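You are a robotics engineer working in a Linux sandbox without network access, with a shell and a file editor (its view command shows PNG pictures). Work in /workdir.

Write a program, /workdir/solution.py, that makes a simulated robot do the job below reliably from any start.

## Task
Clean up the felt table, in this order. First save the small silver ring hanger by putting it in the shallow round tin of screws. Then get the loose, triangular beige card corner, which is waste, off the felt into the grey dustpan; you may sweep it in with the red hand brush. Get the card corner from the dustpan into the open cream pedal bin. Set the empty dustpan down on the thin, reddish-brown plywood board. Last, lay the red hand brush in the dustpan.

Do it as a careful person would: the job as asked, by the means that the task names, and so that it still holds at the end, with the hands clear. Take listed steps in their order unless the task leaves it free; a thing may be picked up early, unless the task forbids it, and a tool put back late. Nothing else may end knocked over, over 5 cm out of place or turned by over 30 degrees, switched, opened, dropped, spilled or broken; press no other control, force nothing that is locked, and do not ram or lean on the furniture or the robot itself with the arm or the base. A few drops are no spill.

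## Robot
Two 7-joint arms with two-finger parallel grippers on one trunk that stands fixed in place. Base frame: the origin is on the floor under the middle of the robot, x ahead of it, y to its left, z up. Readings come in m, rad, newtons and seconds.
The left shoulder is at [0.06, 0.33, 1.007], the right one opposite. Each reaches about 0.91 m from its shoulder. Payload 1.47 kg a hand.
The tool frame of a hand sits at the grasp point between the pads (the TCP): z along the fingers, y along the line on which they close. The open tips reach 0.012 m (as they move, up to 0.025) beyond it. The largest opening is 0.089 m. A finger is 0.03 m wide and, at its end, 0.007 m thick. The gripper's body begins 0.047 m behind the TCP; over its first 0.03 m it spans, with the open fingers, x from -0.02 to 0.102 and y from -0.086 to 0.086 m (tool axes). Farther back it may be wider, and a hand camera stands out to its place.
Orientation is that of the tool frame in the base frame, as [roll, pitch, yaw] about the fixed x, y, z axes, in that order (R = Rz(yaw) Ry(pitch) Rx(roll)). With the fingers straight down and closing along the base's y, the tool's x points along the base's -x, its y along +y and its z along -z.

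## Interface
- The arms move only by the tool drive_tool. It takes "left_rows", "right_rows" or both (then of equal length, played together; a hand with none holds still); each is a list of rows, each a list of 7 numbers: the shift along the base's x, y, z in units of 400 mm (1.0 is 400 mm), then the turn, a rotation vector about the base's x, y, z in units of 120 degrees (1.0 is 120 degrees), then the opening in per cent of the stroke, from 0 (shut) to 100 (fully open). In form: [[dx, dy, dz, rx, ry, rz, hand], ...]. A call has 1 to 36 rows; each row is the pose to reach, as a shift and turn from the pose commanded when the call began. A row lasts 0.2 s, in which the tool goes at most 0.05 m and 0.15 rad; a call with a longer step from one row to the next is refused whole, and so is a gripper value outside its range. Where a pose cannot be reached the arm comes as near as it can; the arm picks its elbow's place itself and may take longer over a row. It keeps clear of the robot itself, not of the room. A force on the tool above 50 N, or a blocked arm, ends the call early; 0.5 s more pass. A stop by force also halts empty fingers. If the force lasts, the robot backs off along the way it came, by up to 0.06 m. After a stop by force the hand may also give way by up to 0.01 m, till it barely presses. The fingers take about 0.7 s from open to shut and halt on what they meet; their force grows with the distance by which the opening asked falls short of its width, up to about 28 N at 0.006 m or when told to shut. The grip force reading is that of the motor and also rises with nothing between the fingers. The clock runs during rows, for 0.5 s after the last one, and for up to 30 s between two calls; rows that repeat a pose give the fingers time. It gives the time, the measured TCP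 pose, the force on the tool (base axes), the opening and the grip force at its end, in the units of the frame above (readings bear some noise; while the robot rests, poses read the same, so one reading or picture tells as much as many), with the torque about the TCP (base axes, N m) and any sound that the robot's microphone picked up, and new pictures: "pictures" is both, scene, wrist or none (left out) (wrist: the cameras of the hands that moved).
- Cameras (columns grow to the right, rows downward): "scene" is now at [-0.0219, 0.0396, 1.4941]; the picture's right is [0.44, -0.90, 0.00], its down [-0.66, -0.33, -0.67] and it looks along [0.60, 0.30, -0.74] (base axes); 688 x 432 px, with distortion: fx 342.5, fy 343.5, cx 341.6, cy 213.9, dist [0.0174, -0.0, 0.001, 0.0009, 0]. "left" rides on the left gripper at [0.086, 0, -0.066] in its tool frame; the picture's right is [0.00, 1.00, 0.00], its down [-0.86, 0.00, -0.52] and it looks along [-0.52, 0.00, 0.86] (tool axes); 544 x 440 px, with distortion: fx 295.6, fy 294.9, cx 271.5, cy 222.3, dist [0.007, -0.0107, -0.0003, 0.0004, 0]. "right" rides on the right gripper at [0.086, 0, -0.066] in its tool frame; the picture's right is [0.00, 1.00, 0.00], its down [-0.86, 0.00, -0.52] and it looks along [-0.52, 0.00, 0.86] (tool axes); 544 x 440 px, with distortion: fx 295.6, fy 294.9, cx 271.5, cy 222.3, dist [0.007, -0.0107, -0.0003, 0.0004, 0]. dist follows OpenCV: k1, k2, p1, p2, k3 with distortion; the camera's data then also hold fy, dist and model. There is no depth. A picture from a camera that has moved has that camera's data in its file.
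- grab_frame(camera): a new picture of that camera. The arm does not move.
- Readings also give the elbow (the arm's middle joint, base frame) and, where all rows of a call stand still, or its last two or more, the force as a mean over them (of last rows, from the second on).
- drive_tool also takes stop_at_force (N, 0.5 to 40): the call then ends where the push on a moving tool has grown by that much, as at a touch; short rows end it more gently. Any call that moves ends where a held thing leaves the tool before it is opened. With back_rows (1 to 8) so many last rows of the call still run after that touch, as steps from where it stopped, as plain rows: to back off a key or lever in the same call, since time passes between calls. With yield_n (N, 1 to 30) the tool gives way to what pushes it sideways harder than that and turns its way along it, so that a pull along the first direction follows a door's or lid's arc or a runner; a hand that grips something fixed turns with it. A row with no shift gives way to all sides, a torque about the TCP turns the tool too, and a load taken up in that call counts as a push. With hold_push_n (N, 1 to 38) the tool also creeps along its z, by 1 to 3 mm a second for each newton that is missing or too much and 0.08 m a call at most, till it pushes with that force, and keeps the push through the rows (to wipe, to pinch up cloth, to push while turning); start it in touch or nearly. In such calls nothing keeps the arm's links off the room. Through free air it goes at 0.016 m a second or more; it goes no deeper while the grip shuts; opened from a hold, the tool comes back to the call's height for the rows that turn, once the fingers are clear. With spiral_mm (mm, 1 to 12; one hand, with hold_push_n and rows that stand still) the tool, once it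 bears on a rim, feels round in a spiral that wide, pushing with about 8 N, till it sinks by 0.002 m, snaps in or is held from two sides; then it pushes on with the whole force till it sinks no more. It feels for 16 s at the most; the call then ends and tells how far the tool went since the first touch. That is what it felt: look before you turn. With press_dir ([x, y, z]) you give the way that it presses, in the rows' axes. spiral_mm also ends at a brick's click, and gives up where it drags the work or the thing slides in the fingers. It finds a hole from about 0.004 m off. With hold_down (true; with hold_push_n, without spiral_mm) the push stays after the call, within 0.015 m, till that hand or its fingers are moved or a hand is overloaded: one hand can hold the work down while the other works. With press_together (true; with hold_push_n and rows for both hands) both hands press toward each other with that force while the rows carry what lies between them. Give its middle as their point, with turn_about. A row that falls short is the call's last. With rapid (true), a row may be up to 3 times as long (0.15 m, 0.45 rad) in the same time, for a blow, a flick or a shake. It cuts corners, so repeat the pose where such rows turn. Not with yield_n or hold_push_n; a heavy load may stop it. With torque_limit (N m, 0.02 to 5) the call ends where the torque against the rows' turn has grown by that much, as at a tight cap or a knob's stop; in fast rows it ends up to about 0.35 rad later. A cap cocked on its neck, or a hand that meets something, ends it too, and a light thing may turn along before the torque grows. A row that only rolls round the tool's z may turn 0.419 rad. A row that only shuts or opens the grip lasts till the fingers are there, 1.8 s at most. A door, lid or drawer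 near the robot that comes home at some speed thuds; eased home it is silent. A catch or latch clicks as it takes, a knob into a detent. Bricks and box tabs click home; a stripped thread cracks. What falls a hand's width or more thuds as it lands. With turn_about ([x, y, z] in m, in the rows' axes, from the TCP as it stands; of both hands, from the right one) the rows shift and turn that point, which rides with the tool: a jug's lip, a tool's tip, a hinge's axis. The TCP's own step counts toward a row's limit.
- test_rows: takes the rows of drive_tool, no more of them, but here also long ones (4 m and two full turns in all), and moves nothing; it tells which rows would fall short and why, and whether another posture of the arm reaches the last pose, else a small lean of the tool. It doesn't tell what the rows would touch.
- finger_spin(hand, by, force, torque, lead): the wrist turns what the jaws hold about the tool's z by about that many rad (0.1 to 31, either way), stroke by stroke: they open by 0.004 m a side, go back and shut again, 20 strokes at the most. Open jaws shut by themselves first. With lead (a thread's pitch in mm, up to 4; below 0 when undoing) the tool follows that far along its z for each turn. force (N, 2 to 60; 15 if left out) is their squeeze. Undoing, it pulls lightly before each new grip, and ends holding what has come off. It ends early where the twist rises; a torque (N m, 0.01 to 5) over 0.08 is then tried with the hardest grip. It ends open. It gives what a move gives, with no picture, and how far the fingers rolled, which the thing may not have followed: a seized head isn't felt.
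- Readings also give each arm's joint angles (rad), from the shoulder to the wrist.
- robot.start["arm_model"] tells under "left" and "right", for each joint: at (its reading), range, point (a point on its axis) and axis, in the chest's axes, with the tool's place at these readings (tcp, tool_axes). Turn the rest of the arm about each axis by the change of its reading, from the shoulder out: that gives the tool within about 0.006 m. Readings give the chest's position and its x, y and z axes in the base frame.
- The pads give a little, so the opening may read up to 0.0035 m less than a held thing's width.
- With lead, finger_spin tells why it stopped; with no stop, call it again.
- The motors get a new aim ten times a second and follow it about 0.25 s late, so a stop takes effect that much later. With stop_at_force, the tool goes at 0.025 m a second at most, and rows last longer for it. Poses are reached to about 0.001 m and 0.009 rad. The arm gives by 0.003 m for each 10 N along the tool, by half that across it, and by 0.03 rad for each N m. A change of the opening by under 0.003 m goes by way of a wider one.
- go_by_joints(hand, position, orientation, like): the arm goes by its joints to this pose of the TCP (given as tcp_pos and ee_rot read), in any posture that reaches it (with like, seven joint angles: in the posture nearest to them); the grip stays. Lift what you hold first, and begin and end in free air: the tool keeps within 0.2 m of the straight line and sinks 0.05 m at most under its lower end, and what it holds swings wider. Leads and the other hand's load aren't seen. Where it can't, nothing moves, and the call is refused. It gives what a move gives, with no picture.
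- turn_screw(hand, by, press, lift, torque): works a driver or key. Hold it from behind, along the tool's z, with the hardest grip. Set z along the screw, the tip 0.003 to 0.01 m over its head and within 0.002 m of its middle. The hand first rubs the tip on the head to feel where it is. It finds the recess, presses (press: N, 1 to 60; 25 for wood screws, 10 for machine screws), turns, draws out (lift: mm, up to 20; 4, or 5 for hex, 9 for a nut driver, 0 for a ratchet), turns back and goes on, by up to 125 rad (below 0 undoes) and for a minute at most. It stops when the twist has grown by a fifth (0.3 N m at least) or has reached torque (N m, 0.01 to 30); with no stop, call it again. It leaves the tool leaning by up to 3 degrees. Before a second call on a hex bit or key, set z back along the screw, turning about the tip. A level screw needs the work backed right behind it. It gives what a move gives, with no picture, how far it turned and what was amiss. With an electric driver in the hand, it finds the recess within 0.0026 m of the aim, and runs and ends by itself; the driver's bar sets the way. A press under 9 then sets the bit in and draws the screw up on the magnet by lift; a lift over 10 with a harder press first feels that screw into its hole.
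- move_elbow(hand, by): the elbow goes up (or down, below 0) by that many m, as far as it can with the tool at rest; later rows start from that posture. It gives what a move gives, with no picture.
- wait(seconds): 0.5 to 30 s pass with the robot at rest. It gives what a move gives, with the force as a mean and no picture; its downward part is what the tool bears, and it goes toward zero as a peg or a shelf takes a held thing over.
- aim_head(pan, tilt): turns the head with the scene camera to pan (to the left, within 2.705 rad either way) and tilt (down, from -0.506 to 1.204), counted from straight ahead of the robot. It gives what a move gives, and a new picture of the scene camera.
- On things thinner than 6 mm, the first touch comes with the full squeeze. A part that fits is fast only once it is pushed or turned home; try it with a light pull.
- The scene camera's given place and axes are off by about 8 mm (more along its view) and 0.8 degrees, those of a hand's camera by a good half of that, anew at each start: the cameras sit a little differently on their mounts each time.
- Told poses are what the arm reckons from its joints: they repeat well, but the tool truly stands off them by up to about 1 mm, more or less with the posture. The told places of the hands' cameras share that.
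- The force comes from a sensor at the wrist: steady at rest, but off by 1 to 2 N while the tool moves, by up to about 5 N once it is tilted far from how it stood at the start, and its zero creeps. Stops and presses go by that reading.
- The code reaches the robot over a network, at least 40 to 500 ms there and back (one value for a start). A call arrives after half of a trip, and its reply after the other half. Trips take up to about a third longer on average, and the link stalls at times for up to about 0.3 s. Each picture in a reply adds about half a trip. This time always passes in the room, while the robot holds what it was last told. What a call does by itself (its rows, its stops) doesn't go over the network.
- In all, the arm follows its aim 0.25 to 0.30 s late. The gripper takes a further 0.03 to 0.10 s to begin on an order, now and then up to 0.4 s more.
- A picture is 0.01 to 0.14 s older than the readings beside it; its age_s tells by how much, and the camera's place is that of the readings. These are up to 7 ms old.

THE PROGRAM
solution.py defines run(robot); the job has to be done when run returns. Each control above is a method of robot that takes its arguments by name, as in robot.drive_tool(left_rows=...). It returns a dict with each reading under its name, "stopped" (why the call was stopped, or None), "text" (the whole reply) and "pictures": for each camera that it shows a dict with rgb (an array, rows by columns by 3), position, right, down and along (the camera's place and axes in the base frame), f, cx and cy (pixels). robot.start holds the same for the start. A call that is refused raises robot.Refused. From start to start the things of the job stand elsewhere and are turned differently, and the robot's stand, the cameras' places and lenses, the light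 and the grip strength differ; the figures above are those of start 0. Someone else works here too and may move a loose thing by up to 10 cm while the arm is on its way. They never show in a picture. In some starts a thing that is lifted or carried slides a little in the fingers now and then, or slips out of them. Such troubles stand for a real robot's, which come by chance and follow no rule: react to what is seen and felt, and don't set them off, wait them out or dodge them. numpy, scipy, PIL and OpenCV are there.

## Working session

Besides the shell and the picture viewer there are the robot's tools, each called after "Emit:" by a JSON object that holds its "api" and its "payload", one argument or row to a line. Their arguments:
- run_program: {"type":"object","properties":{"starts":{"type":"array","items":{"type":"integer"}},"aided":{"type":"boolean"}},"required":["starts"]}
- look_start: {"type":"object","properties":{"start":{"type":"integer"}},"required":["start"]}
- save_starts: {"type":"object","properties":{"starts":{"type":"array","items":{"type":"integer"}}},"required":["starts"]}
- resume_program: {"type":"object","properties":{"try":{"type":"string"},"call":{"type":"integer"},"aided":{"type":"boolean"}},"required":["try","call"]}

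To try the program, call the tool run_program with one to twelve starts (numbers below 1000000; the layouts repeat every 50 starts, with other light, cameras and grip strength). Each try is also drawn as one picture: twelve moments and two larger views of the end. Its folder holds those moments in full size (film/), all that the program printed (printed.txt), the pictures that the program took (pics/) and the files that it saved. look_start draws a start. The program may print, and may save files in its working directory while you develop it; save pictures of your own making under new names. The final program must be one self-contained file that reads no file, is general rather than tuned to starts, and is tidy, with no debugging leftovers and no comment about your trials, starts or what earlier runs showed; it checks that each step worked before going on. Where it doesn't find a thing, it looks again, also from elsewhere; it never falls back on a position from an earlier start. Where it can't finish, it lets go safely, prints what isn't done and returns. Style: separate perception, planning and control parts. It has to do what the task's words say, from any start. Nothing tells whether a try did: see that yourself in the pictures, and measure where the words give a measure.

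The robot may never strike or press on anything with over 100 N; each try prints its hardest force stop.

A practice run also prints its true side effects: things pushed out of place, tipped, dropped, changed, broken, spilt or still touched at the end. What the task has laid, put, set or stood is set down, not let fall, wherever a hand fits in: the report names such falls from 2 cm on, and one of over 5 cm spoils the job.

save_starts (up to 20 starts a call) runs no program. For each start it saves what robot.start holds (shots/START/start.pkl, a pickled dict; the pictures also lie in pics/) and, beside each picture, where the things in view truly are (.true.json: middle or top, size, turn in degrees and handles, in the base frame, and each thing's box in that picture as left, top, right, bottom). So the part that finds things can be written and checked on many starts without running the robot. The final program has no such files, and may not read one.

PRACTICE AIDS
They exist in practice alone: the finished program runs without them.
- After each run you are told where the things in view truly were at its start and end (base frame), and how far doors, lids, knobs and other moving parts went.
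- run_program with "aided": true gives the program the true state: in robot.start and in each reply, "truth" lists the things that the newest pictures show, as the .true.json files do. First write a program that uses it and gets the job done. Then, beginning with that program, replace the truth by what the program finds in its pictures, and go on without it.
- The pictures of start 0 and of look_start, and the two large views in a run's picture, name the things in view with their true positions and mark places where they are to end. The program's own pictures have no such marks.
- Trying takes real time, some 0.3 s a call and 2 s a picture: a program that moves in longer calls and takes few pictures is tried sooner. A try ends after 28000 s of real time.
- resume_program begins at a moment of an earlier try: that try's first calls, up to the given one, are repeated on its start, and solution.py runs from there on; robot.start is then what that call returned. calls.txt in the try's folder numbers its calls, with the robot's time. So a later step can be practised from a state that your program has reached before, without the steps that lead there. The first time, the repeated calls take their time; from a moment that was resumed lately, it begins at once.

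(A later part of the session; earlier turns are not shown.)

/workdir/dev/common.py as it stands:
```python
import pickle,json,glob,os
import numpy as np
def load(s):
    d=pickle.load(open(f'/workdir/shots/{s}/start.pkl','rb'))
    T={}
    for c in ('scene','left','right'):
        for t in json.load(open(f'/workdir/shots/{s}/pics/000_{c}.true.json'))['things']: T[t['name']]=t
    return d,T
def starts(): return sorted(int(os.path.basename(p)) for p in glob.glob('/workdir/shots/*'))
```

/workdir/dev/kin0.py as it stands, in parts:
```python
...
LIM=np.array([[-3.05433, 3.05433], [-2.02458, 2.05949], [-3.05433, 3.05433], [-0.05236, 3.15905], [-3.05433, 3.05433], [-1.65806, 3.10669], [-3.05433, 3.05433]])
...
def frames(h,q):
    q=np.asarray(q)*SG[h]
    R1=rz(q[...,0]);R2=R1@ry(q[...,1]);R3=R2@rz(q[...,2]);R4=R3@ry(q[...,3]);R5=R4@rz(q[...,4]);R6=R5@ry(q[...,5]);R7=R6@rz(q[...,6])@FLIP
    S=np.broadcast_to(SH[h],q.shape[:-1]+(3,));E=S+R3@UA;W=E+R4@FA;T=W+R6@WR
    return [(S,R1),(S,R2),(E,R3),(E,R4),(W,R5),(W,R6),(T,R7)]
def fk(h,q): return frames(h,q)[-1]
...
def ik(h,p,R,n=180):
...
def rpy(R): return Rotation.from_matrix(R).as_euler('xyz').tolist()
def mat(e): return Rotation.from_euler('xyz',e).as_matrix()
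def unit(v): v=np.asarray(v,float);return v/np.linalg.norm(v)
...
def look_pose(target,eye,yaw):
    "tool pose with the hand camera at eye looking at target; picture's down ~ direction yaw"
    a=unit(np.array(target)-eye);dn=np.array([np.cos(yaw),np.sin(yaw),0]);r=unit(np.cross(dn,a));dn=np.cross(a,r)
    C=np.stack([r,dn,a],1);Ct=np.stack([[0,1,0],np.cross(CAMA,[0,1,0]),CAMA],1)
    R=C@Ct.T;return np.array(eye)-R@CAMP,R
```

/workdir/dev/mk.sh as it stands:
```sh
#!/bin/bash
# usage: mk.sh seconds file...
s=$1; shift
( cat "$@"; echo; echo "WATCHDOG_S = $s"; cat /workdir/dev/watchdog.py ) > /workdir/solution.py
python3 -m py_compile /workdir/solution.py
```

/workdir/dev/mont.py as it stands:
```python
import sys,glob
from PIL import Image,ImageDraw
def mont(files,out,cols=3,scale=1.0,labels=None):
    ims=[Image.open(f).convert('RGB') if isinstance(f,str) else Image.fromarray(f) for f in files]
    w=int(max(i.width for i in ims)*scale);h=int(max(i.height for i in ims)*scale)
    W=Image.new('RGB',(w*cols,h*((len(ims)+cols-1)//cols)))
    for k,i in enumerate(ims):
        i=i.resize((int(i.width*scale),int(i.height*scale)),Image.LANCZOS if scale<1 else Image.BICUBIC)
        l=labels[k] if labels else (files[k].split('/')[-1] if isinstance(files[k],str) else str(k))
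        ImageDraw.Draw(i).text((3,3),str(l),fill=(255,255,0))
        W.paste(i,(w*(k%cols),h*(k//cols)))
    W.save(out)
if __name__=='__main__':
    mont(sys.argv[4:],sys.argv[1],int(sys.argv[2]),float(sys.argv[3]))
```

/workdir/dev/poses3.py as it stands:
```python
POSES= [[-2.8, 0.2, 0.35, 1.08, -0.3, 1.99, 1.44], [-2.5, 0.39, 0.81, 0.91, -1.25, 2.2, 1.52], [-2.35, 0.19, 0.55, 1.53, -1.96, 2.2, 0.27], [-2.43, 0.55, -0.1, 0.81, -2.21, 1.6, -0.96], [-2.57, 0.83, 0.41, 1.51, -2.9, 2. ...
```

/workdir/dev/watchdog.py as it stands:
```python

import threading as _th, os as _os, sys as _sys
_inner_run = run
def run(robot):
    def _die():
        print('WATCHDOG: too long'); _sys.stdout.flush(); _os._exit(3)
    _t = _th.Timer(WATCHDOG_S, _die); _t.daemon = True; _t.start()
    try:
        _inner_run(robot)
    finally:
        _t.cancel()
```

View /workdir/view/a.png

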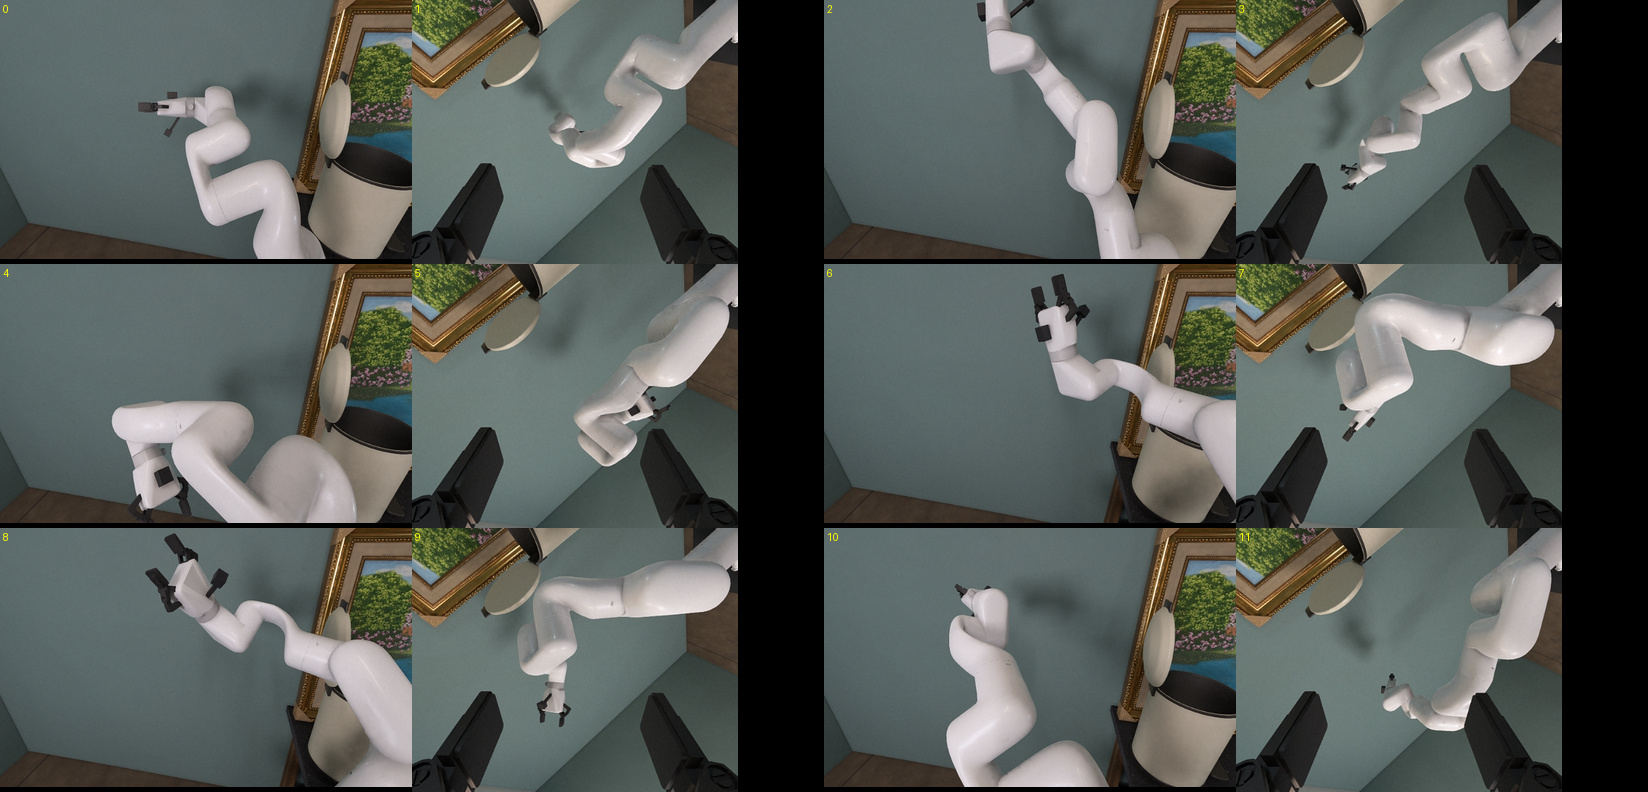

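```bash
cd /workdir; cat > dev/carve.py <<'E'
import sys; sys.path.insert(0,'/workdir/dev')
import pickle,cv2
from kin0 import *
from mont import mont
exec(open('/workdir/dev/poses3.py').read())
L=pickle.load(open('runs/007_start18/log.pkl','rb'))
q=np.array([-2.2,0.0,0,0.9,0,1.0,0.]);j=0
for g in POSES:
    g=np.array(g);ok=j<len(L) and np.linalg.norm(fk('left',np.array(L[j][0]))[0]-fk('left',g)[0])<0.01
    P=fk('left',q+np.linspace(0,1,50)[:,None]*(g-q))[0];a,b=P[0],P[-1];u=(b-a)/np.linalg.norm(b-a)
    t=np.clip((P-a)@u,0,np.linalg.norm(b-a));dev=np.linalg.norm(P-a-t[:,None]*u,axis=1).max();sink=min(a[2],b[2])-P[:,2].min()
    if not ok or np.abs(L[j][0]-g).max()>0.3 or dev>0.15 or sink>0.03: print('ok' if ok else 'REF',round(dev,3),round(sink,3),ok and np.abs(L[j][0]-g).max().round(2),np.abs(g-q).max().round(2))
    if ok:q=np.array(L[j][0]);j+=1
def proj(p,X):
    d=X-p['position'];z=d@p['along'];x=d@p['right']/z;y=d@p['down']/z;k=p['dist'];r2=x*x+y*y;f=1+k[0]*r2+k[1]*r2*r2
    return p['f']*(x*f+2*k[2]*x*y+k[3]*(r2+2*x*x))+p['cx'],p['fy']*(y*f+k[2]*(r2+2*y*y)+2*k[3]*x*y)+p['cy'],z,r2
def teal(rgb):
    a=cv2.GaussianBlur(rgb.astype(np.float32),(0,0),0.8);return (a[...,1]-a[...,0])/(a.sum(2)+10)>0.022
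M=[[teal(l[1]['rgb']),teal(l[2]['rgb'])] for l in L]
box=[((-.09,.09),(-.14,.14),(-.13,.08)),((-.09,.09),(-.17,.17),(-.08,.22)),((-.12,.08),(-.13,.13),(-.12,.07)),((-.15,.08),(-.15,.15),(-.07,.2)),((-.07,.07),(-.12,.12),(-.19,.06)),((-.14,.06),(-.08,.08),(-.06,.1)),((-.07,.13),(-.11,.11),(-.16,.04))]
res=0.004;out=[];V=[]
for i,b in enumerate(box):
    ax=[np.arange(lo,hi,res) for lo,hi in b];G=np.stack(np.meshgrid(*ax,indexing='ij'),-1);X=G.reshape(-1,3).astype(np.float32);cnt=np.zeros(len(X))
    for l,m in zip(L,M):
        o,R=frames('left',np.array(l[0]))[i];W=X@R.T+o
        for p,mm in zip(l[1:],m):
            u,v,z,r2=proj(p,W);ok=(z>0.05)&(r2<2)&(u>0)&(v>0)&(u<mm.shape[1]-1)&(v<mm.shape[0]-1)
            cnt[ok]+=mm[np.round(v[ok]).astype(int),np.round(u[ok]).astype(int)]
    C=cnt.reshape(G.shape[:3]);V.append((ax,C))
    row=[]
    for a,(u,v) in ((1,(0,2)),(0,(1,2)),(2,(0,1))):
        im=np.clip(255-C.min(a)*40,0,255).astype(np.uint8).T[::-1];im=cv2.cvtColor(cv2.resize(im,None,fx=4,fy=4,interpolation=cv2.INTER_NEAREST),cv2.COLOR_GRAY2RGB)
        for t in np.arange(-.2,.25,.05):
            c=(255,0,0) if abs(t)<1e-6 else (0,140,255)
            x=int((t-ax[u][0])/res*4+2);y=int(im.shape[0]-(t-ax[v][0])/res*4-2)
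            cv2.line(im,(x,0),(x,im.shape[0]),c,1);cv2.line(im,(0,y),(im.shape[1],y),c,1)
        out.append(im)
pickle.dump(V,open('dev/vox.pkl','wb'))
mont(out,'view/a.png',6,0.85,[f'L{i//3+1} '+['xz','yz','xy'][i%3] for i in range(21)])
E
timeout 500 python3 dev/carve.py
```

```text
REF 0.022 0.0 False 1.24
REF 0.059 0.0 False 2.47
REF 0.1 0.0 False 1.71
ok 0.066 0.032 0.1 1.27
ok 0.047 0.0 1.92 0.79
ok 0.173 0.001 0.05 1.04
ok 0.077 0.0 1.76 1.24
ok 0.181 0.129 0.69 1.98
ok 0.093 0.032 0.01 1.39
ok 0.056 0.0 0.5 1.28
REF 0.062 0.011 False 0.85
```

View /workdir/view/a.png

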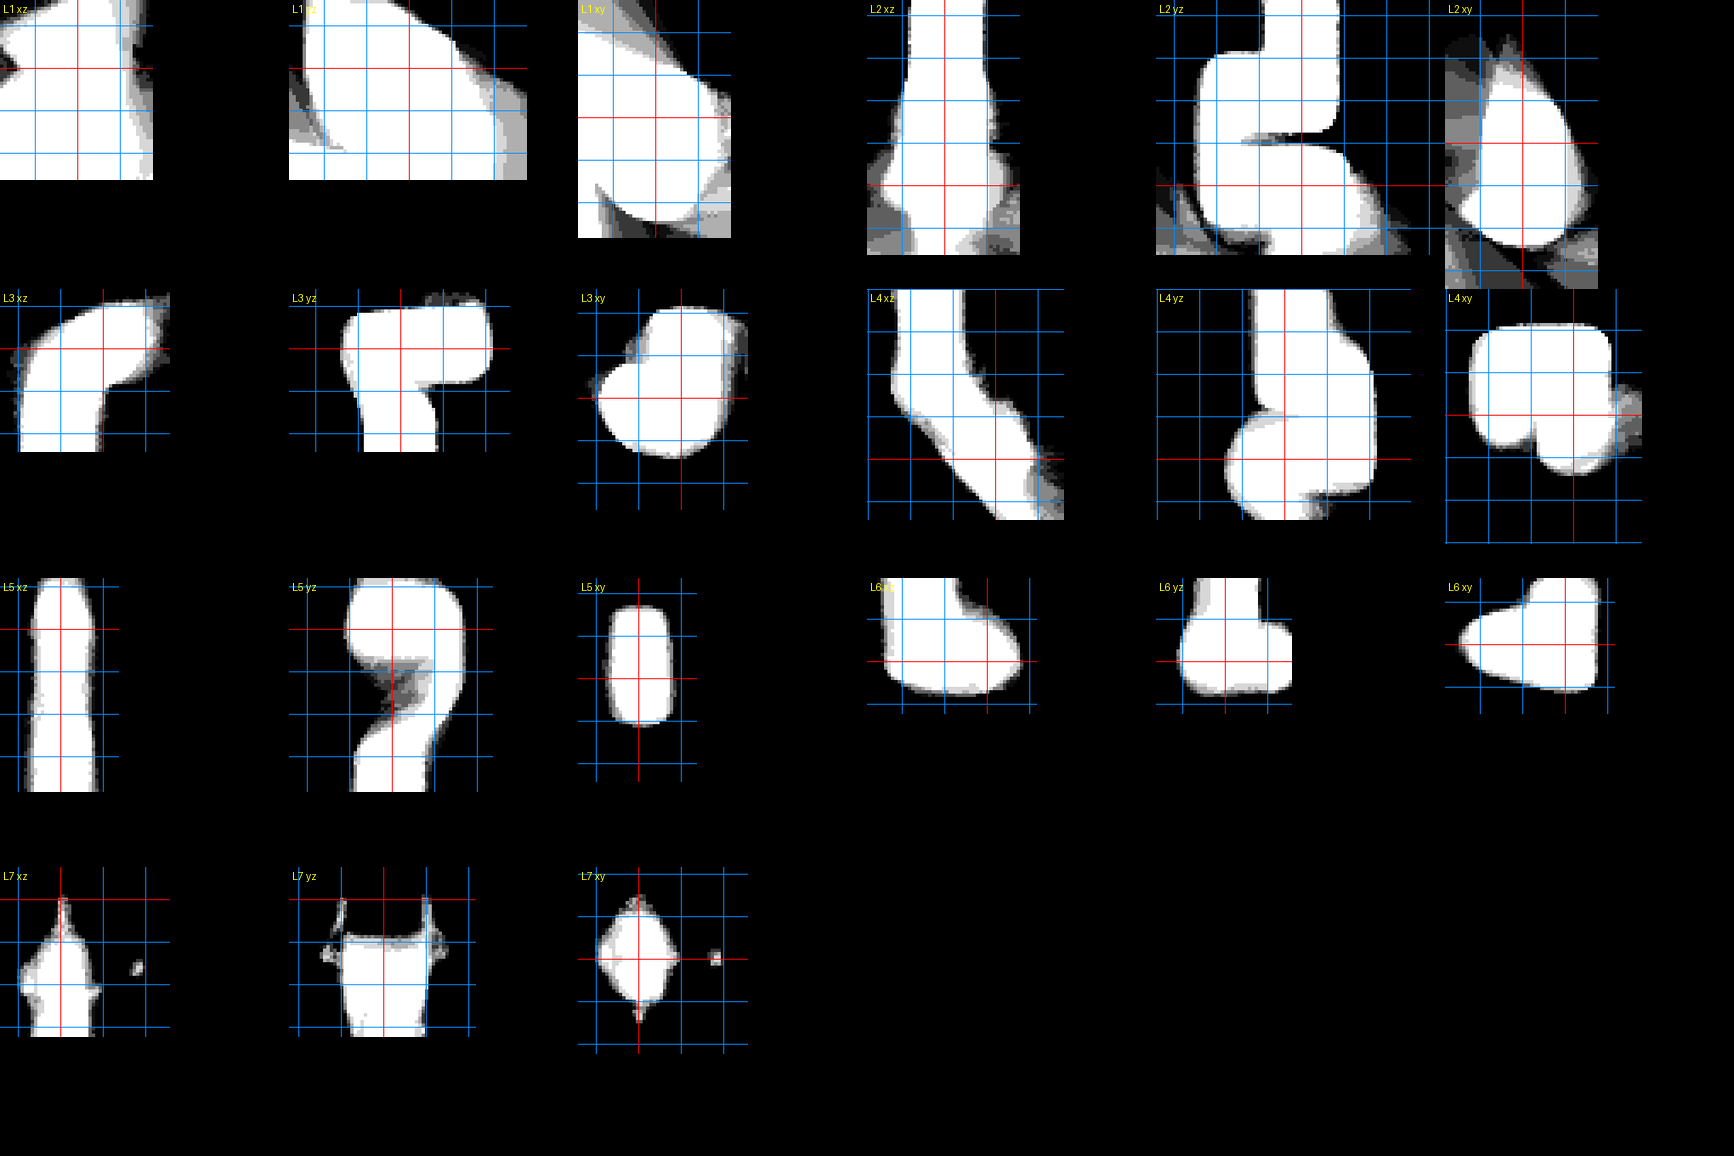

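```bash
cd /workdir; cat >> dev/common.py <<'E'
import cv2
def proj(p,X):
    X=np.asarray(X,float);d=X-p['position'];z=d@p['along'];x=d@p['right']/z;y=d@p['down']/z;k=p['dist'];r2=x*x+y*y;f=1+k[0]*r2+k[1]*r2*r2
    u=p['f']*(x*f+2*k[2]*x*y+k[3]*(r2+2*x*x))+p['cx'];v=p['fy']*(y*f+k[2]*(r2+2*y*y)+2*k[3]*x*y)+p['cy']
    bad=(z<0.02)|(r2>2.5)
    return np.stack([np.where(bad,-99,u),np.where(bad,-99,v)],-1)
def ray(p,uv):
    K=np.array([[p['f'],0,p['cx']],[0,p['fy'],p['cy']],[0,0,1]]);n=cv2.undistortPoints(np.array(uv,float).reshape(-1,1,2),K,np.array(p['dist'],float)).reshape(-1,2)
    return n[:,:1]*p['right']+n[:,1:]*p['down']+p['along']
def onz(p,uv,z):
    r=ray(p,uv);return p['position']+r*((z-p['position'][2])/r[:,2])[:,None]
def tri(obs):
    A=np.zeros((3,3));b=np.zeros(3)
    for p,uv in obs:
        r=ray(p,[uv])[0];r/=np.linalg.norm(r);M=np.eye(3)-np.outer(r,r);A+=M;b+=M@p['position']
    X=np.linalg.solve(A,b);return X,[float(np.linalg.norm(proj(p,X)-uv).round(1)) for p,uv in obs]
def ortho(p,x0,x1,y0,y1,res,z=0.8,grid=0.1):
    xs=np.arange(x1,x0,-res);ys=np.arange(y1,y0,-res);X=np.stack(np.broadcast_arrays(xs[:,None],ys[None],z),-1);uv=proj(p,X).astype(np.float32)
    im=cv2.remap(p['rgb'],uv[...,0],uv[...,1],cv2.INTER_LINEAR)
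    if grid:
        for x in np.arange(np.ceil(x0/grid)*grid,x1,grid):
            r=int(round((x1-x)/res));im[max(r,0):r+1,::3]=(0,255,255);cv2.putText(im,'%.2f'%x,(0,r),0,0.35,(255,255,0))
        for y in np.arange(np.ceil(y0/grid)*grid,y1,grid):
            c=int(round((y1-y)/res));im[::3,max(c,0):c+1]=(0,255,255);cv2.putText(im,'%.2f'%y,(c,10),0,0.35,(255,255,0))
    return im
def loadpic(f):
    p=json.load(open(f[:-4]+'.json'));p={k:(np.array(v) if isinstance(v,list) else v) for k,v in p.items()};p['rgb']=cv2.imread(f)[...,::-1].copy();return p
E
python3 - <<'E'
import sys; sys.path.insert(0,'/workdir/dev')
from common import *; from mont import mont
P=[loadpic(f'runs/003_start1/pics/{n}_scene.png') for n in ('000','005')]+[loadpic('runs/004_start1/pics/033_scene.png'),loadpic('runs/003_start1/pics/001_scene.png')]
mont([ortho(p,0.05,1.5,-0.5,1.15,0.002) for p in P],'view/a.png',2,1)
E
```

```text
(no output)
```

View /workdir/view/a.png

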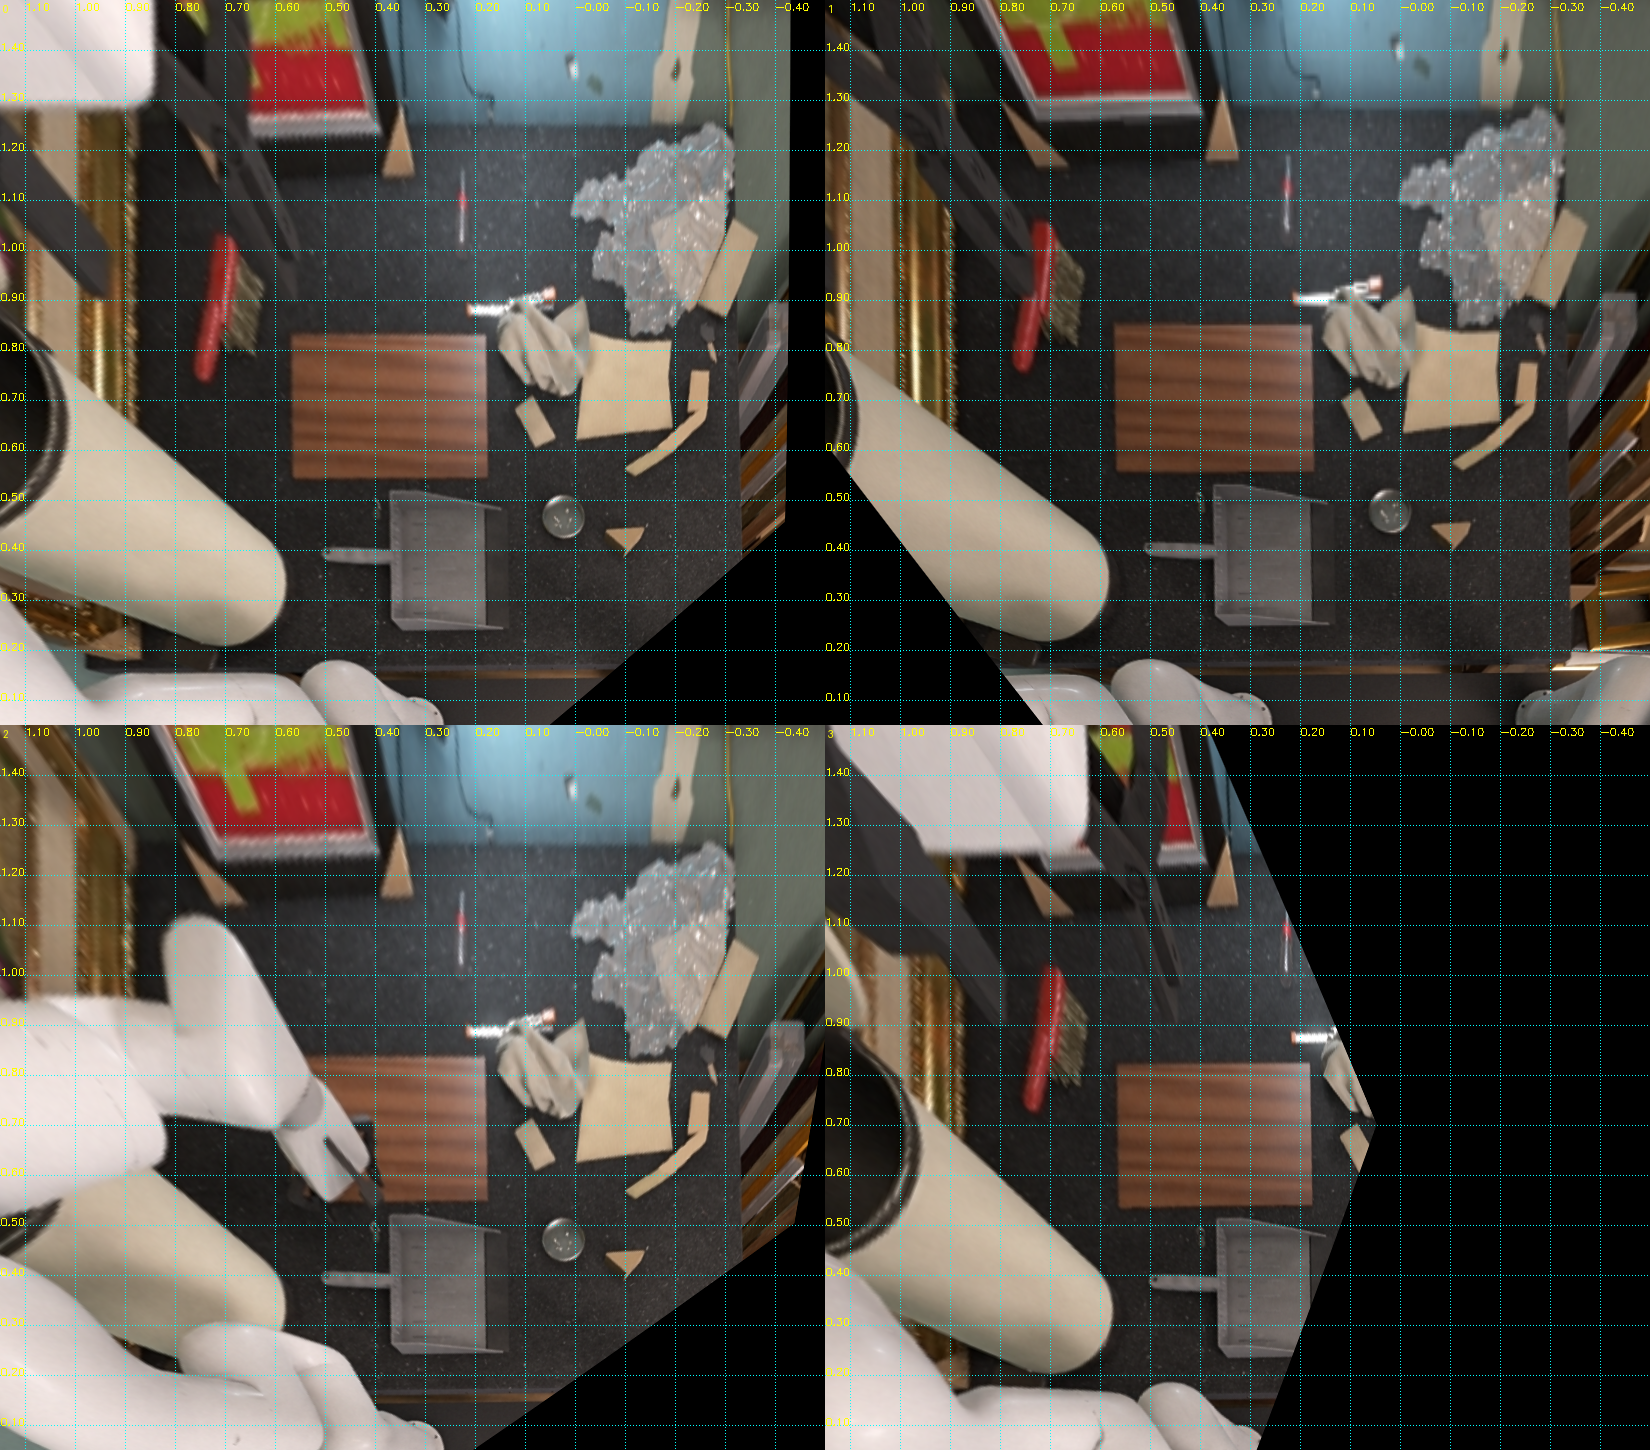

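```bash
cd /workdir; cat > dev/col0.py <<'E'
SPH=[
 [(0,0,-0.06,0.066),(0,0.01,0,0.06),(0,-0.03,0,0.058)],
 [(0,-0.083,0,0.058),(0,-0.088,0.055,0.052),(0,-0.083,0.11,0.056),(0,-0.04,0.11,0.053),(0,0,0.11,0.054),(0,0,0.16,0.052)],
 [(-0.0525,0,-0.09,0.051),(-0.048,0,-0.045,0.053),(-0.025,-0.01,-0.01,0.06),(0,-0.02,0,0.053),(0,0.025,0,0.05)],
 [(0,0.073,0,0.051),(-0.038,0.076,0.048,0.047),(-0.0775,0.068,0.095,0.051),(-0.0775,0.03,0.1,0.05),(-0.0775,0,0.1,0.048),(-0.0775,0,0.145,0.048)],
 [(0,0,-0.16,0.047),(0,0.012,-0.12,0.044),(0,0.045,-0.085,0.04),(0,0.056,-0.045,0.039),(0,0.053,0,0.047)],
 [(0,0.01,0,0.046),(0,-0.02,0,0.045),(-0.04,-0.005,0.005,0.049),(-0.08,0,0,0.048),(-0.076,0,0.045,0.045),(-0.076,0,0.085,0.043)],
 [(0,0,-0.125,0.052),(0,0.022,-0.095,0.047),(0,-0.022,-0.095,0.047),(0,0.025,-0.065,0.03),(0,-0.025,-0.065,0.03),(0.092,0,-0.078,0.034),(0.06,0,-0.11,0.02),
  (0,0.064,-0.062,0.025),(0,-0.064,-0.062,0.025),(0,0.05,-0.03,0.018),(0,-0.05,-0.03,0.018),(0,0.048,-0.002,0.016),(0,-0.048,-0.002,0.016)]]
def spheres(h,Q):
    m=np.array([1,1 if h=='left' else -1,1]);P=[];Rr=[]
    for (o,R),s in zip(frames(h,Q),SPH):
        s=np.array(s);P.append(o[...,None,:]+np.einsum('...ij,kj->...ki',R,s[:,:3]*m));Rr.append(s[:,3])
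    return np.concatenate(P,-2),np.concatenate(Rr)
class Room:
    def __init__(s,T,shift):
        s.bin=np.array(T['pedal bin']['centre'][:2]);y=np.radians(T['pedal bin']['yaw']);s.n=np.array([-np.sin(y),np.cos(y),0])
        s.lid=np.array([*s.bin,1.274])+0.148*s.n;s.wall=0.85+shift
    def dist(s,P):
        r=np.hypot(P[...,0]-s.bin[0],P[...,1]-s.bin[1]);z=P[...,2]
        t=np.clip((z-0.8)/0.345,0,1);db=np.hypot(r-(0.103+0.017*t),z-(0.8+0.345*t))-0.006
        d=P-s.lid;a=d@s.n;rho=np.sqrt(np.maximum((d*d).sum(-1)-a*a,0));dl=np.hypot(np.maximum(rho-0.128,0),a)-0.014
        dm=np.hypot(np.hypot(P[...,0]+0.1,P[...,1]),np.maximum(z-1.55,0))-np.where(z>1.35,0.14,0.05)
        return np.minimum.reduce([db,dl,z-0.8,s.wall-P[...,1],dm])
    def clear(s,h,Q):
        P,r=spheres(h,Q);return (s.dist(P)-r)[...,3:].min(-1)
def seg_ok(room,h,a,b,m):
    n=int(np.abs(b-a).max()/0.03)+2;return room.clear(h,a+np.linspace(0,1,n)[:,None]*(b-a)).min()>m
def plan(room,h,a,b,m=0.015):
    if seg_ok(room,h,a,b,m): return [b]
    rng=np.random.default_rng(0);best=None
    V=(a+b)/2+rng.normal(size=(1500,7))*[0.7,0.5,0.7,0.5,0.4,0.5,0.2];V=V[(room.clear(h,V)>0.04)&(V>LIM[:,0]+.2).all(1)&(V<LIM[:,1]-.2).all(1)]
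    for v in V[np.argsort(np.abs(V-a).sum(1)+np.abs(V-b).sum(1))][:400]:
        if seg_ok(room,h,a,v,m) and seg_ok(room,h,v,b,m): return [v,b]
    return None
E
cat > dev/ovl.py <<'E'
import sys; sys.path.insert(0,'/workdir/dev')
from common import *; from mont import mont
exec(open('dev/kin0.py').read());exec(open('dev/col0.py').read())
L=pickle.load(open('runs/007_start18/log.pkl','rb'));ims=[]
for k in (3,10,17,24,30,37):
  for p in L[k][1:]:
    P,r=spheres('left',np.array(L[k][0]));uv=proj(p,P);z=(P-p['position'])@p['along'];m=np.zeros(p['rgb'].shape[:2],np.uint8)
    for c,rr in zip(P,r):
        a=unit(c-p['position']);e1=unit(np.cross(a,[0,0,1]));e2=np.cross(a,e1);t=np.linspace(0,6.28,20)[:,None]
        q=proj(p,c+rr*(np.cos(t)*e1+np.sin(t)*e2))
        if (q!=-99).all(): cv2.fillConvexPoly(m,np.round(q).astype(np.int32),255)
    im=p['rgb'].copy();im[cv2.Canny(m,10,20)>0]=(255,0,0);ims.append(im)
mont(ims[:8],'view/a.png',3,0.85)
E
python3 dev/ovl.py; python3 - <<'E'
import sys; sys.path.insert(0,'/workdir/dev')
from common import *
for s in starts():
    d,T=load(s)
    if 'pedal bin lid' in T and s<14:
        b=T['pedal bin'];l=T['pedal bin lid'];y=np.radians(b['yaw']);R=np.array([[np.cos(y),np.sin(y)],[-np.sin(y),np.cos(y)]])
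        print(s,[ (R@(np.array(v[:2])-b['centre'][:2])).round(3) for v in (l['centre'],l['handles'][0],l['pivot'])])
E
```

```text
0 [array([-0.001,  0.148]), array([-0.001,  0.145]), array([-0.001,  0.125])]
2 [array([0.   , 0.148]), array([0.   , 0.145]), array([0.   , 0.125])]
4 [array([-0.002,  0.148]), array([-0.001,  0.145]), array([-0.001,  0.125])]
5 [array([0.001, 0.15 ]), array([0.001, 0.148]), array([0.001, 0.126])]
6 [array([-0.   ,  0.148]), array([-0.   ,  0.145]), array([0.   , 0.125])]
7 [array([0.   , 0.148]), array([-0.   ,  0.145]), array([0.   , 0.125])]
8 [array([0.001, 0.148]), array([0.001, 0.145]), array([0.001, 0.125])]
9 [array([0.   , 0.147]), array([0.001, 0.145]), array([0.001, 0.125])]
10 [array([-0.   ,  0.148]), array([-0.   ,  0.145]), array([0.   , 0.125])]
13 [array([0.   , 0.148]), array([0.   , 0.145]), array([0.   , 0.125])]
```

View /workdir/view/a.png

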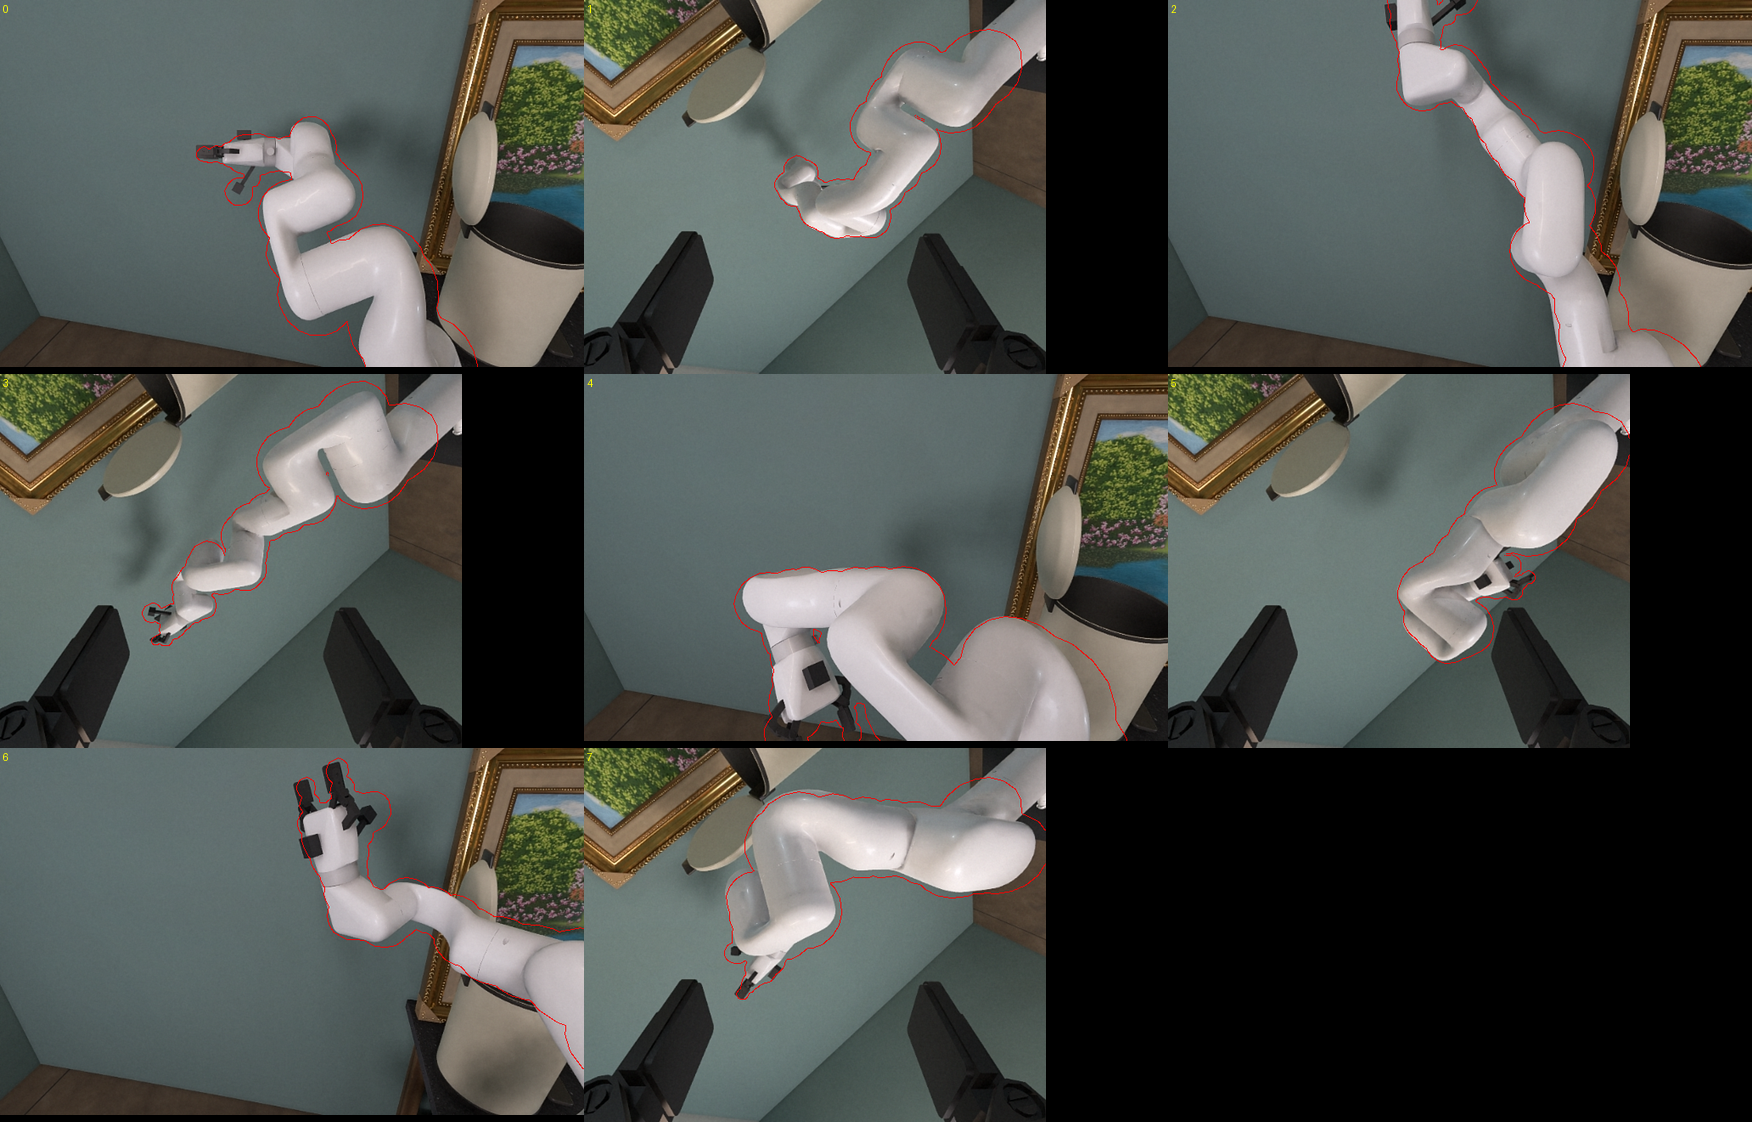

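```bash
cd /workdir; sed -i 's/(0.06,0,-0.11,0.02),/(0.06,0,-0.11,0.02),(-0.038,0,-0.1,0.028),/' dev/col0.py; cat > dev/x0.py <<'E'
import pickle,time
DOWN=np.diag([-1.,1,-1])
class X:
    def __init__(s,robot,T,shift):
        s.robot=robot;s.r=robot.start;s.room=Room(T,shift);s.log=[];s.op={'left':100,'right':100}
    def q(s,h): return np.array(s.r[h+'_joint angles'])
    def pose(s,h): return np.array(s.r[h+'_tcp_pos']),mat(s.r[h+'_ee_rot'])
    def goq(s,h,g):
        p,R=fk(h,g)
        try: s.r=s.robot.go_by_joints(hand=h,position=list(p),orientation=rpy(R),like=list(g))
        except s.robot.Refused as e: print('refused',np.round(p,2),e,flush=True);return False
        if s.r['stopped'] or np.abs(s.q(h)-g).max()>0.2: print('goq',s.r['stopped'],np.round(s.q(h)-g,2),flush=True)
        return True
    def go(s,h,p,R,w=0):
        Q=ik(h,np.array(p),R);Q=Q[((Q>LIM[:,0]+.15)&(Q<LIM[:,1]-.15)).all(1)]
        if not len(Q): print('no ik');return False
        c=s.room.clear(h,Q);k=np.argmin(np.abs(Q-s.q(h)).sum(1)*0.02-np.minimum(c,0.05)*5-0.3*frames(h,Q)[2][0][:,2]+w*frames(h,Q)[2][0][:,1])
        if c[k]<0.01: print('collides',c[k]);return False
        path=plan(s.room,h,s.q(h),Q[k],min(0.015,s.room.clear(h,s.q(h))-0.003,c[k]-0.003))
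        if path is None: print('no path');return False
        return all(s.goq(h,g) for g in path)
    def shot(s,cam,tag):
        r=s.robot.grab_frame(camera=cam);r['tag']=tag;s.log.append(r);pickle.dump(s.log,open('log.pkl','wb'))
    def look(s,h,t,dist,elev,az,tag,yaw=None):
        t=np.array(t);e=t-dist*np.array([np.cos(elev)*np.cos(az),np.cos(elev)*np.sin(az),-np.sin(elev)])
        if s.go(h,*look_pose(t,e,az if yaw is None else yaw)): s.shot(h,tag)
    def rel(s,h,d=(0,0,0),w=(0,0,0),op=None,n=None,say='',**kw):
        d=np.array(d,float);w=np.array(w,float)
        if op is not None: s.op[h]=op
        n=n or int(max(np.linalg.norm(d)/0.03,np.linalg.norm(w)/0.12))+1
        rows=[[*(d*k/n/0.4),*(w*k/n/np.radians(120)),s.op[h]] for k in range(1,n+1)]
        s.r=s.robot.drive_tool(**{h+'_rows':rows},pictures='none',**kw);r=s.r
        print(say,r['time'],r['stopped'],'p',r[h+'_tcp_pos'],'q',r[h+'_joint angles'],'E',r[h+'_elbow'],'F',r[h+'_wrist_force'],'M',r[h+'_moment'],'w',r[h+'_gripper_width'],r[h+'_gripper_force'],flush=True)
E
cat > dev/exp5.py <<'E'
def run(robot):
    T={'pedal bin':{'centre':[0.34,0.51,0.97],'yaw':0}}
    x=X(robot,T,-0.1)
    x.go('right',[0.3,-0.3,0.85],DOWN)
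    for op in (100,75,50,25,0):
        x.rel('right',op=op,say='open');x.rel('right',(0,0,-0.05),n=5,stop_at_force=3,say='touch %d'%op);
        if op==100: print(x.r['text'])
        x.rel('right',(0,0,0.02))
    x.go('right',[0.4,-0.22,1.0],DOWN)
    x.look('left',[0.4,-0.22,1.04],0.25,0.1,-1.57,'side')
    x.rel('right',w=(0,0,1.57))
    for op in (0,40,100):
        x.rel('right',op=op);x.shot('left','front%d'%op);x.shot('right','own%d'%op)
    x.rel('right',w=(0,0,-1.57));x.shot('left','side')
    x.go('right',[0.33,-0.33,1.2],DOWN)
    br=[0.627,0.49,0.84]
    x.look('left',br,0.25,1.5,0.8,'br');x.look('left',br,0.25,0.6,1.4,'br');x.look('left',br,0.25,1.0,1.2,'br');x.look('left',br,0.3,0.9,0.8,'br')
    x.shot('scene','s')
    for w in (3,-1):
        x.go('left',[0.5,0.15,1.0],DOWN,w);x.rel('left',say='still');x.rel('left',(0,0,-0.05),say='down');x.rel('left',(0,0,0.05),say='up');x.rel('left',(0,-0.2,0));x.rel('left',(0,0.2,0));x.rel('left',n=10,say='still')
    x.go('left',[0.4,0.15,1.05],DOWN)
    x.look('left',[0.34,0.51,0.9],0.5,1.5,0.8,'bin')
    x.go('left',[0.4,0.2,1.1],DOWN)
    g=ik('left',np.array([0.34,0.39,1.05]),DOWN);g=g[np.abs(g-x.q('left')).sum(1).argmin()]
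    print('into bin wall',x.goq('left',g),x.r['text'])
E
dev/mk.sh 500 dev/kin0.py dev/col0.py dev/x0.py dev/exp5.py
```

```text
(no output)
```

Emit:
{"api": "run_program", "payload": {
  "starts": [13],
  "aided": true
}}

```text
start 13: the program ran to its end; ended at 106 s after 57 calls; force stops 1, the hardest at 50 N; side effects: bin is still touched; picture: runs/008_start13/film.png
truly, at the start (base frame, m): picture hanger middle [0.489, 0.28, 0.807], turned 0.0 degrees; screw tin middle [0.555, -0.143, 0.807], turned -58.0 degrees; card corner middle [0.305, -0.044, 0.813], turned -38.0 degrees; dustpan middle [0.37, 0.187, 0.832], turned -90.0 degrees; pedal bin middle [0.34, 0.51, 0.972], turned 0.0 degrees; plywood backing board middle [0.756, 0.259, 0.802], turned 15.0 degrees; hand brush middle [0.627, 0.49, 0.839], turned -6.0 degrees; pedal bin lid middle [0.34, 0.658, 1.274], turned to 94.0 degrees (shut 0.0, open 94.0)
truly, at the end (base frame, m): picture hanger middle [0.489, 0.28, 0.807], turned 0.0 degrees; screw tin middle [0.555, -0.143, 0.807], turned -58.0 degrees; card corner middle [0.305, -0.044, 0.813], turned -38.0 degrees; dustpan middle [0.37, 0.187, 0.832], turned -90.0 degrees; pedal bin middle [0.34, 0.515, 0.973], turned 0.0 degrees; plywood backing board middle [0.756, 0.259, 0.802], turned 15.0 degrees; hand brush middle [0.627, 0.49, 0.839], turned -6.0 degrees; pedal middle [0.341, 0.365, 0.839], turned to -0.0 degrees (shut 0.0, open 6.0); pedal bin lid middle [0.339, 0.657, 1.275], turned to 91.5 degrees (shut 0.0, open 94.0)
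truly, parts that move: pedal bin lid turns from 0 (shut) to 94 (open) degrees: 94 at the start, 91.5 to 94 on the way, 91.5 at the end; pedal turns from 0 (shut) to 6 (open) degrees: -0 at the start, -0 to -0 on the way, -0 at the end; stapler base turns from 170 (shut) to 0 (open) degrees: 0.1 at the start, 0.1 to 0.1 on the way, 0.1 at the end; stapler handle turns from 0 (shut) to 8 (open) degrees: -0 at the start, -0 to -0 on the way, -0 at the end
34, 2.159, 2.524] E [0.1699, 0.056, 1.0419] F [-0.3, -0.4, 0.6] M [0.05, -0.04, 0.0] w 0.089 0.0
still 82.2 None p [0.4998, 0.1971, 0.9996] q [-1.808, -1.557, 0.944, 1.874, 1.339, 2.159, 2.524] E [0.1699, 0.056, 1.0419] F [-0.4, -0.1, 0.3] M [0.02, -0.07, -0.01] w 0.089 0.1
still 90.1 None p [0.4999, 0.1499, 0.9995] q [-1.077, 0.44, 1.672, 1.929, -0.457, 1.288, -2.403] E [0.1629, 0.4109, 1.2741] F [0.1, 0.3, 0.1] M [-0.05, 0.03, -0.01] w 0.089 0.1
down 91.5 None p [0.5001, 0.1497, 0.9499] q [-1.014, 0.447, 1.564, 2.026, -0.494, 1.161, -2.384] E [0.1721, 0.4099, 1.2709] F [0.0, -0.2, 0.0] M [0.02, 0.0, 0.02] w 0.089 0.0
up 92.9 None p [0.5002, 0.1503, 1.0001] q [-1.082, 0.431, 1.67, 1.93, -0.45, 1.285, -2.409] E [0.161, 0.409, 1.2751] F [0.6, 0.0, 0.3] M [0.0, 0.09, 0.0] w 0.089 0.0
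 95.2 None p [0.4998, -0.0498, 0.9995] q [-0.086, 0.639, 1.147, 1.436, -0.583, 1.436, -2.08] E [0.256, 0.299, 1.2289] F [0.1, 0.4, 0.1] M [-0.06, 0.02, -0.02] w 0.089 0.1
 97.6 None p [0.4994, 0.15, 0.9999] q [-1.098, 0.393, 1.667, 1.936, -0.412, 1.267, -2.44] E [0.1559, 0.4019, 1.28] F [0.3, -0.4, 0.6] M [0.06, 0.05, 0.0] w 0.089 0.1
still 100.6 None p [0.4994, 0.1501, 0.9997] q [-1.093, 0.391, 1.662, 1.934, -0.412, 1.269, -2.438] E [0.1561, 0.4009, 1.2801] F [0.1, -0.1, 0.3] M [0.02, 0.03, -0.01] w 0.089 0.1
no ik
goq stopped (left hand): the force on the tool passed its limit at 50 N (the readings are from after the stop); the commanded pose is now the measured one [ 0.18 -0.21 -0.01 -0.14  0.11 -0.07  0.1 ]
into bin wall True time: 105.7
left_tcp_pos: [0.3742, 0.3127, 1.0786]
left_ee_rot: [-3.133, -0.012, 3.131]
left_wrist_force: [2.3, -7.9, 0.0]
left_moment: [0.48, 0.14, -0.14]
left_gripper_width: 0.088
left_gripper_force: 0.2
left_joint angles: [-1.855, 0.916, 2.393, 2.176, -0.56, 1.707, -2.464]
left_elbow: [0.035, 0.5411, 1.216]
right_tcp_pos: [0.3302, -0.3313, 1.1995]
right_ee_rot: [-3.142, -0.001, 3.142]
right_wrist_force: [0.3, 0.0, -0.2]
right_moment: [-0.02, 0.04, 0.01]
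right_gripper_width: 0.089
right_gripper_force: 0.0
right_joint angles: [-0.855, -0.691, 0.438, 1.862, 0.29, 1.911, 2.73]
right_elbow: [-0.0221, -0.2019, 1.263]
chest position: [0.0001, -0.0003, 1.007]
chest axes: [[1.0, 0.0001, -0.0001], [-0.0001, 1.0, 0.0003], [0.0001, -0.0003, 1.0]]
head pan, tilt: [0.604, 0.777]
stops so far: 1, the hardest at 50 N
stopped (left hand): the force on the tool passed its limit at 50 N (the readings are from after the stop); the commanded pose is now the measured one
```

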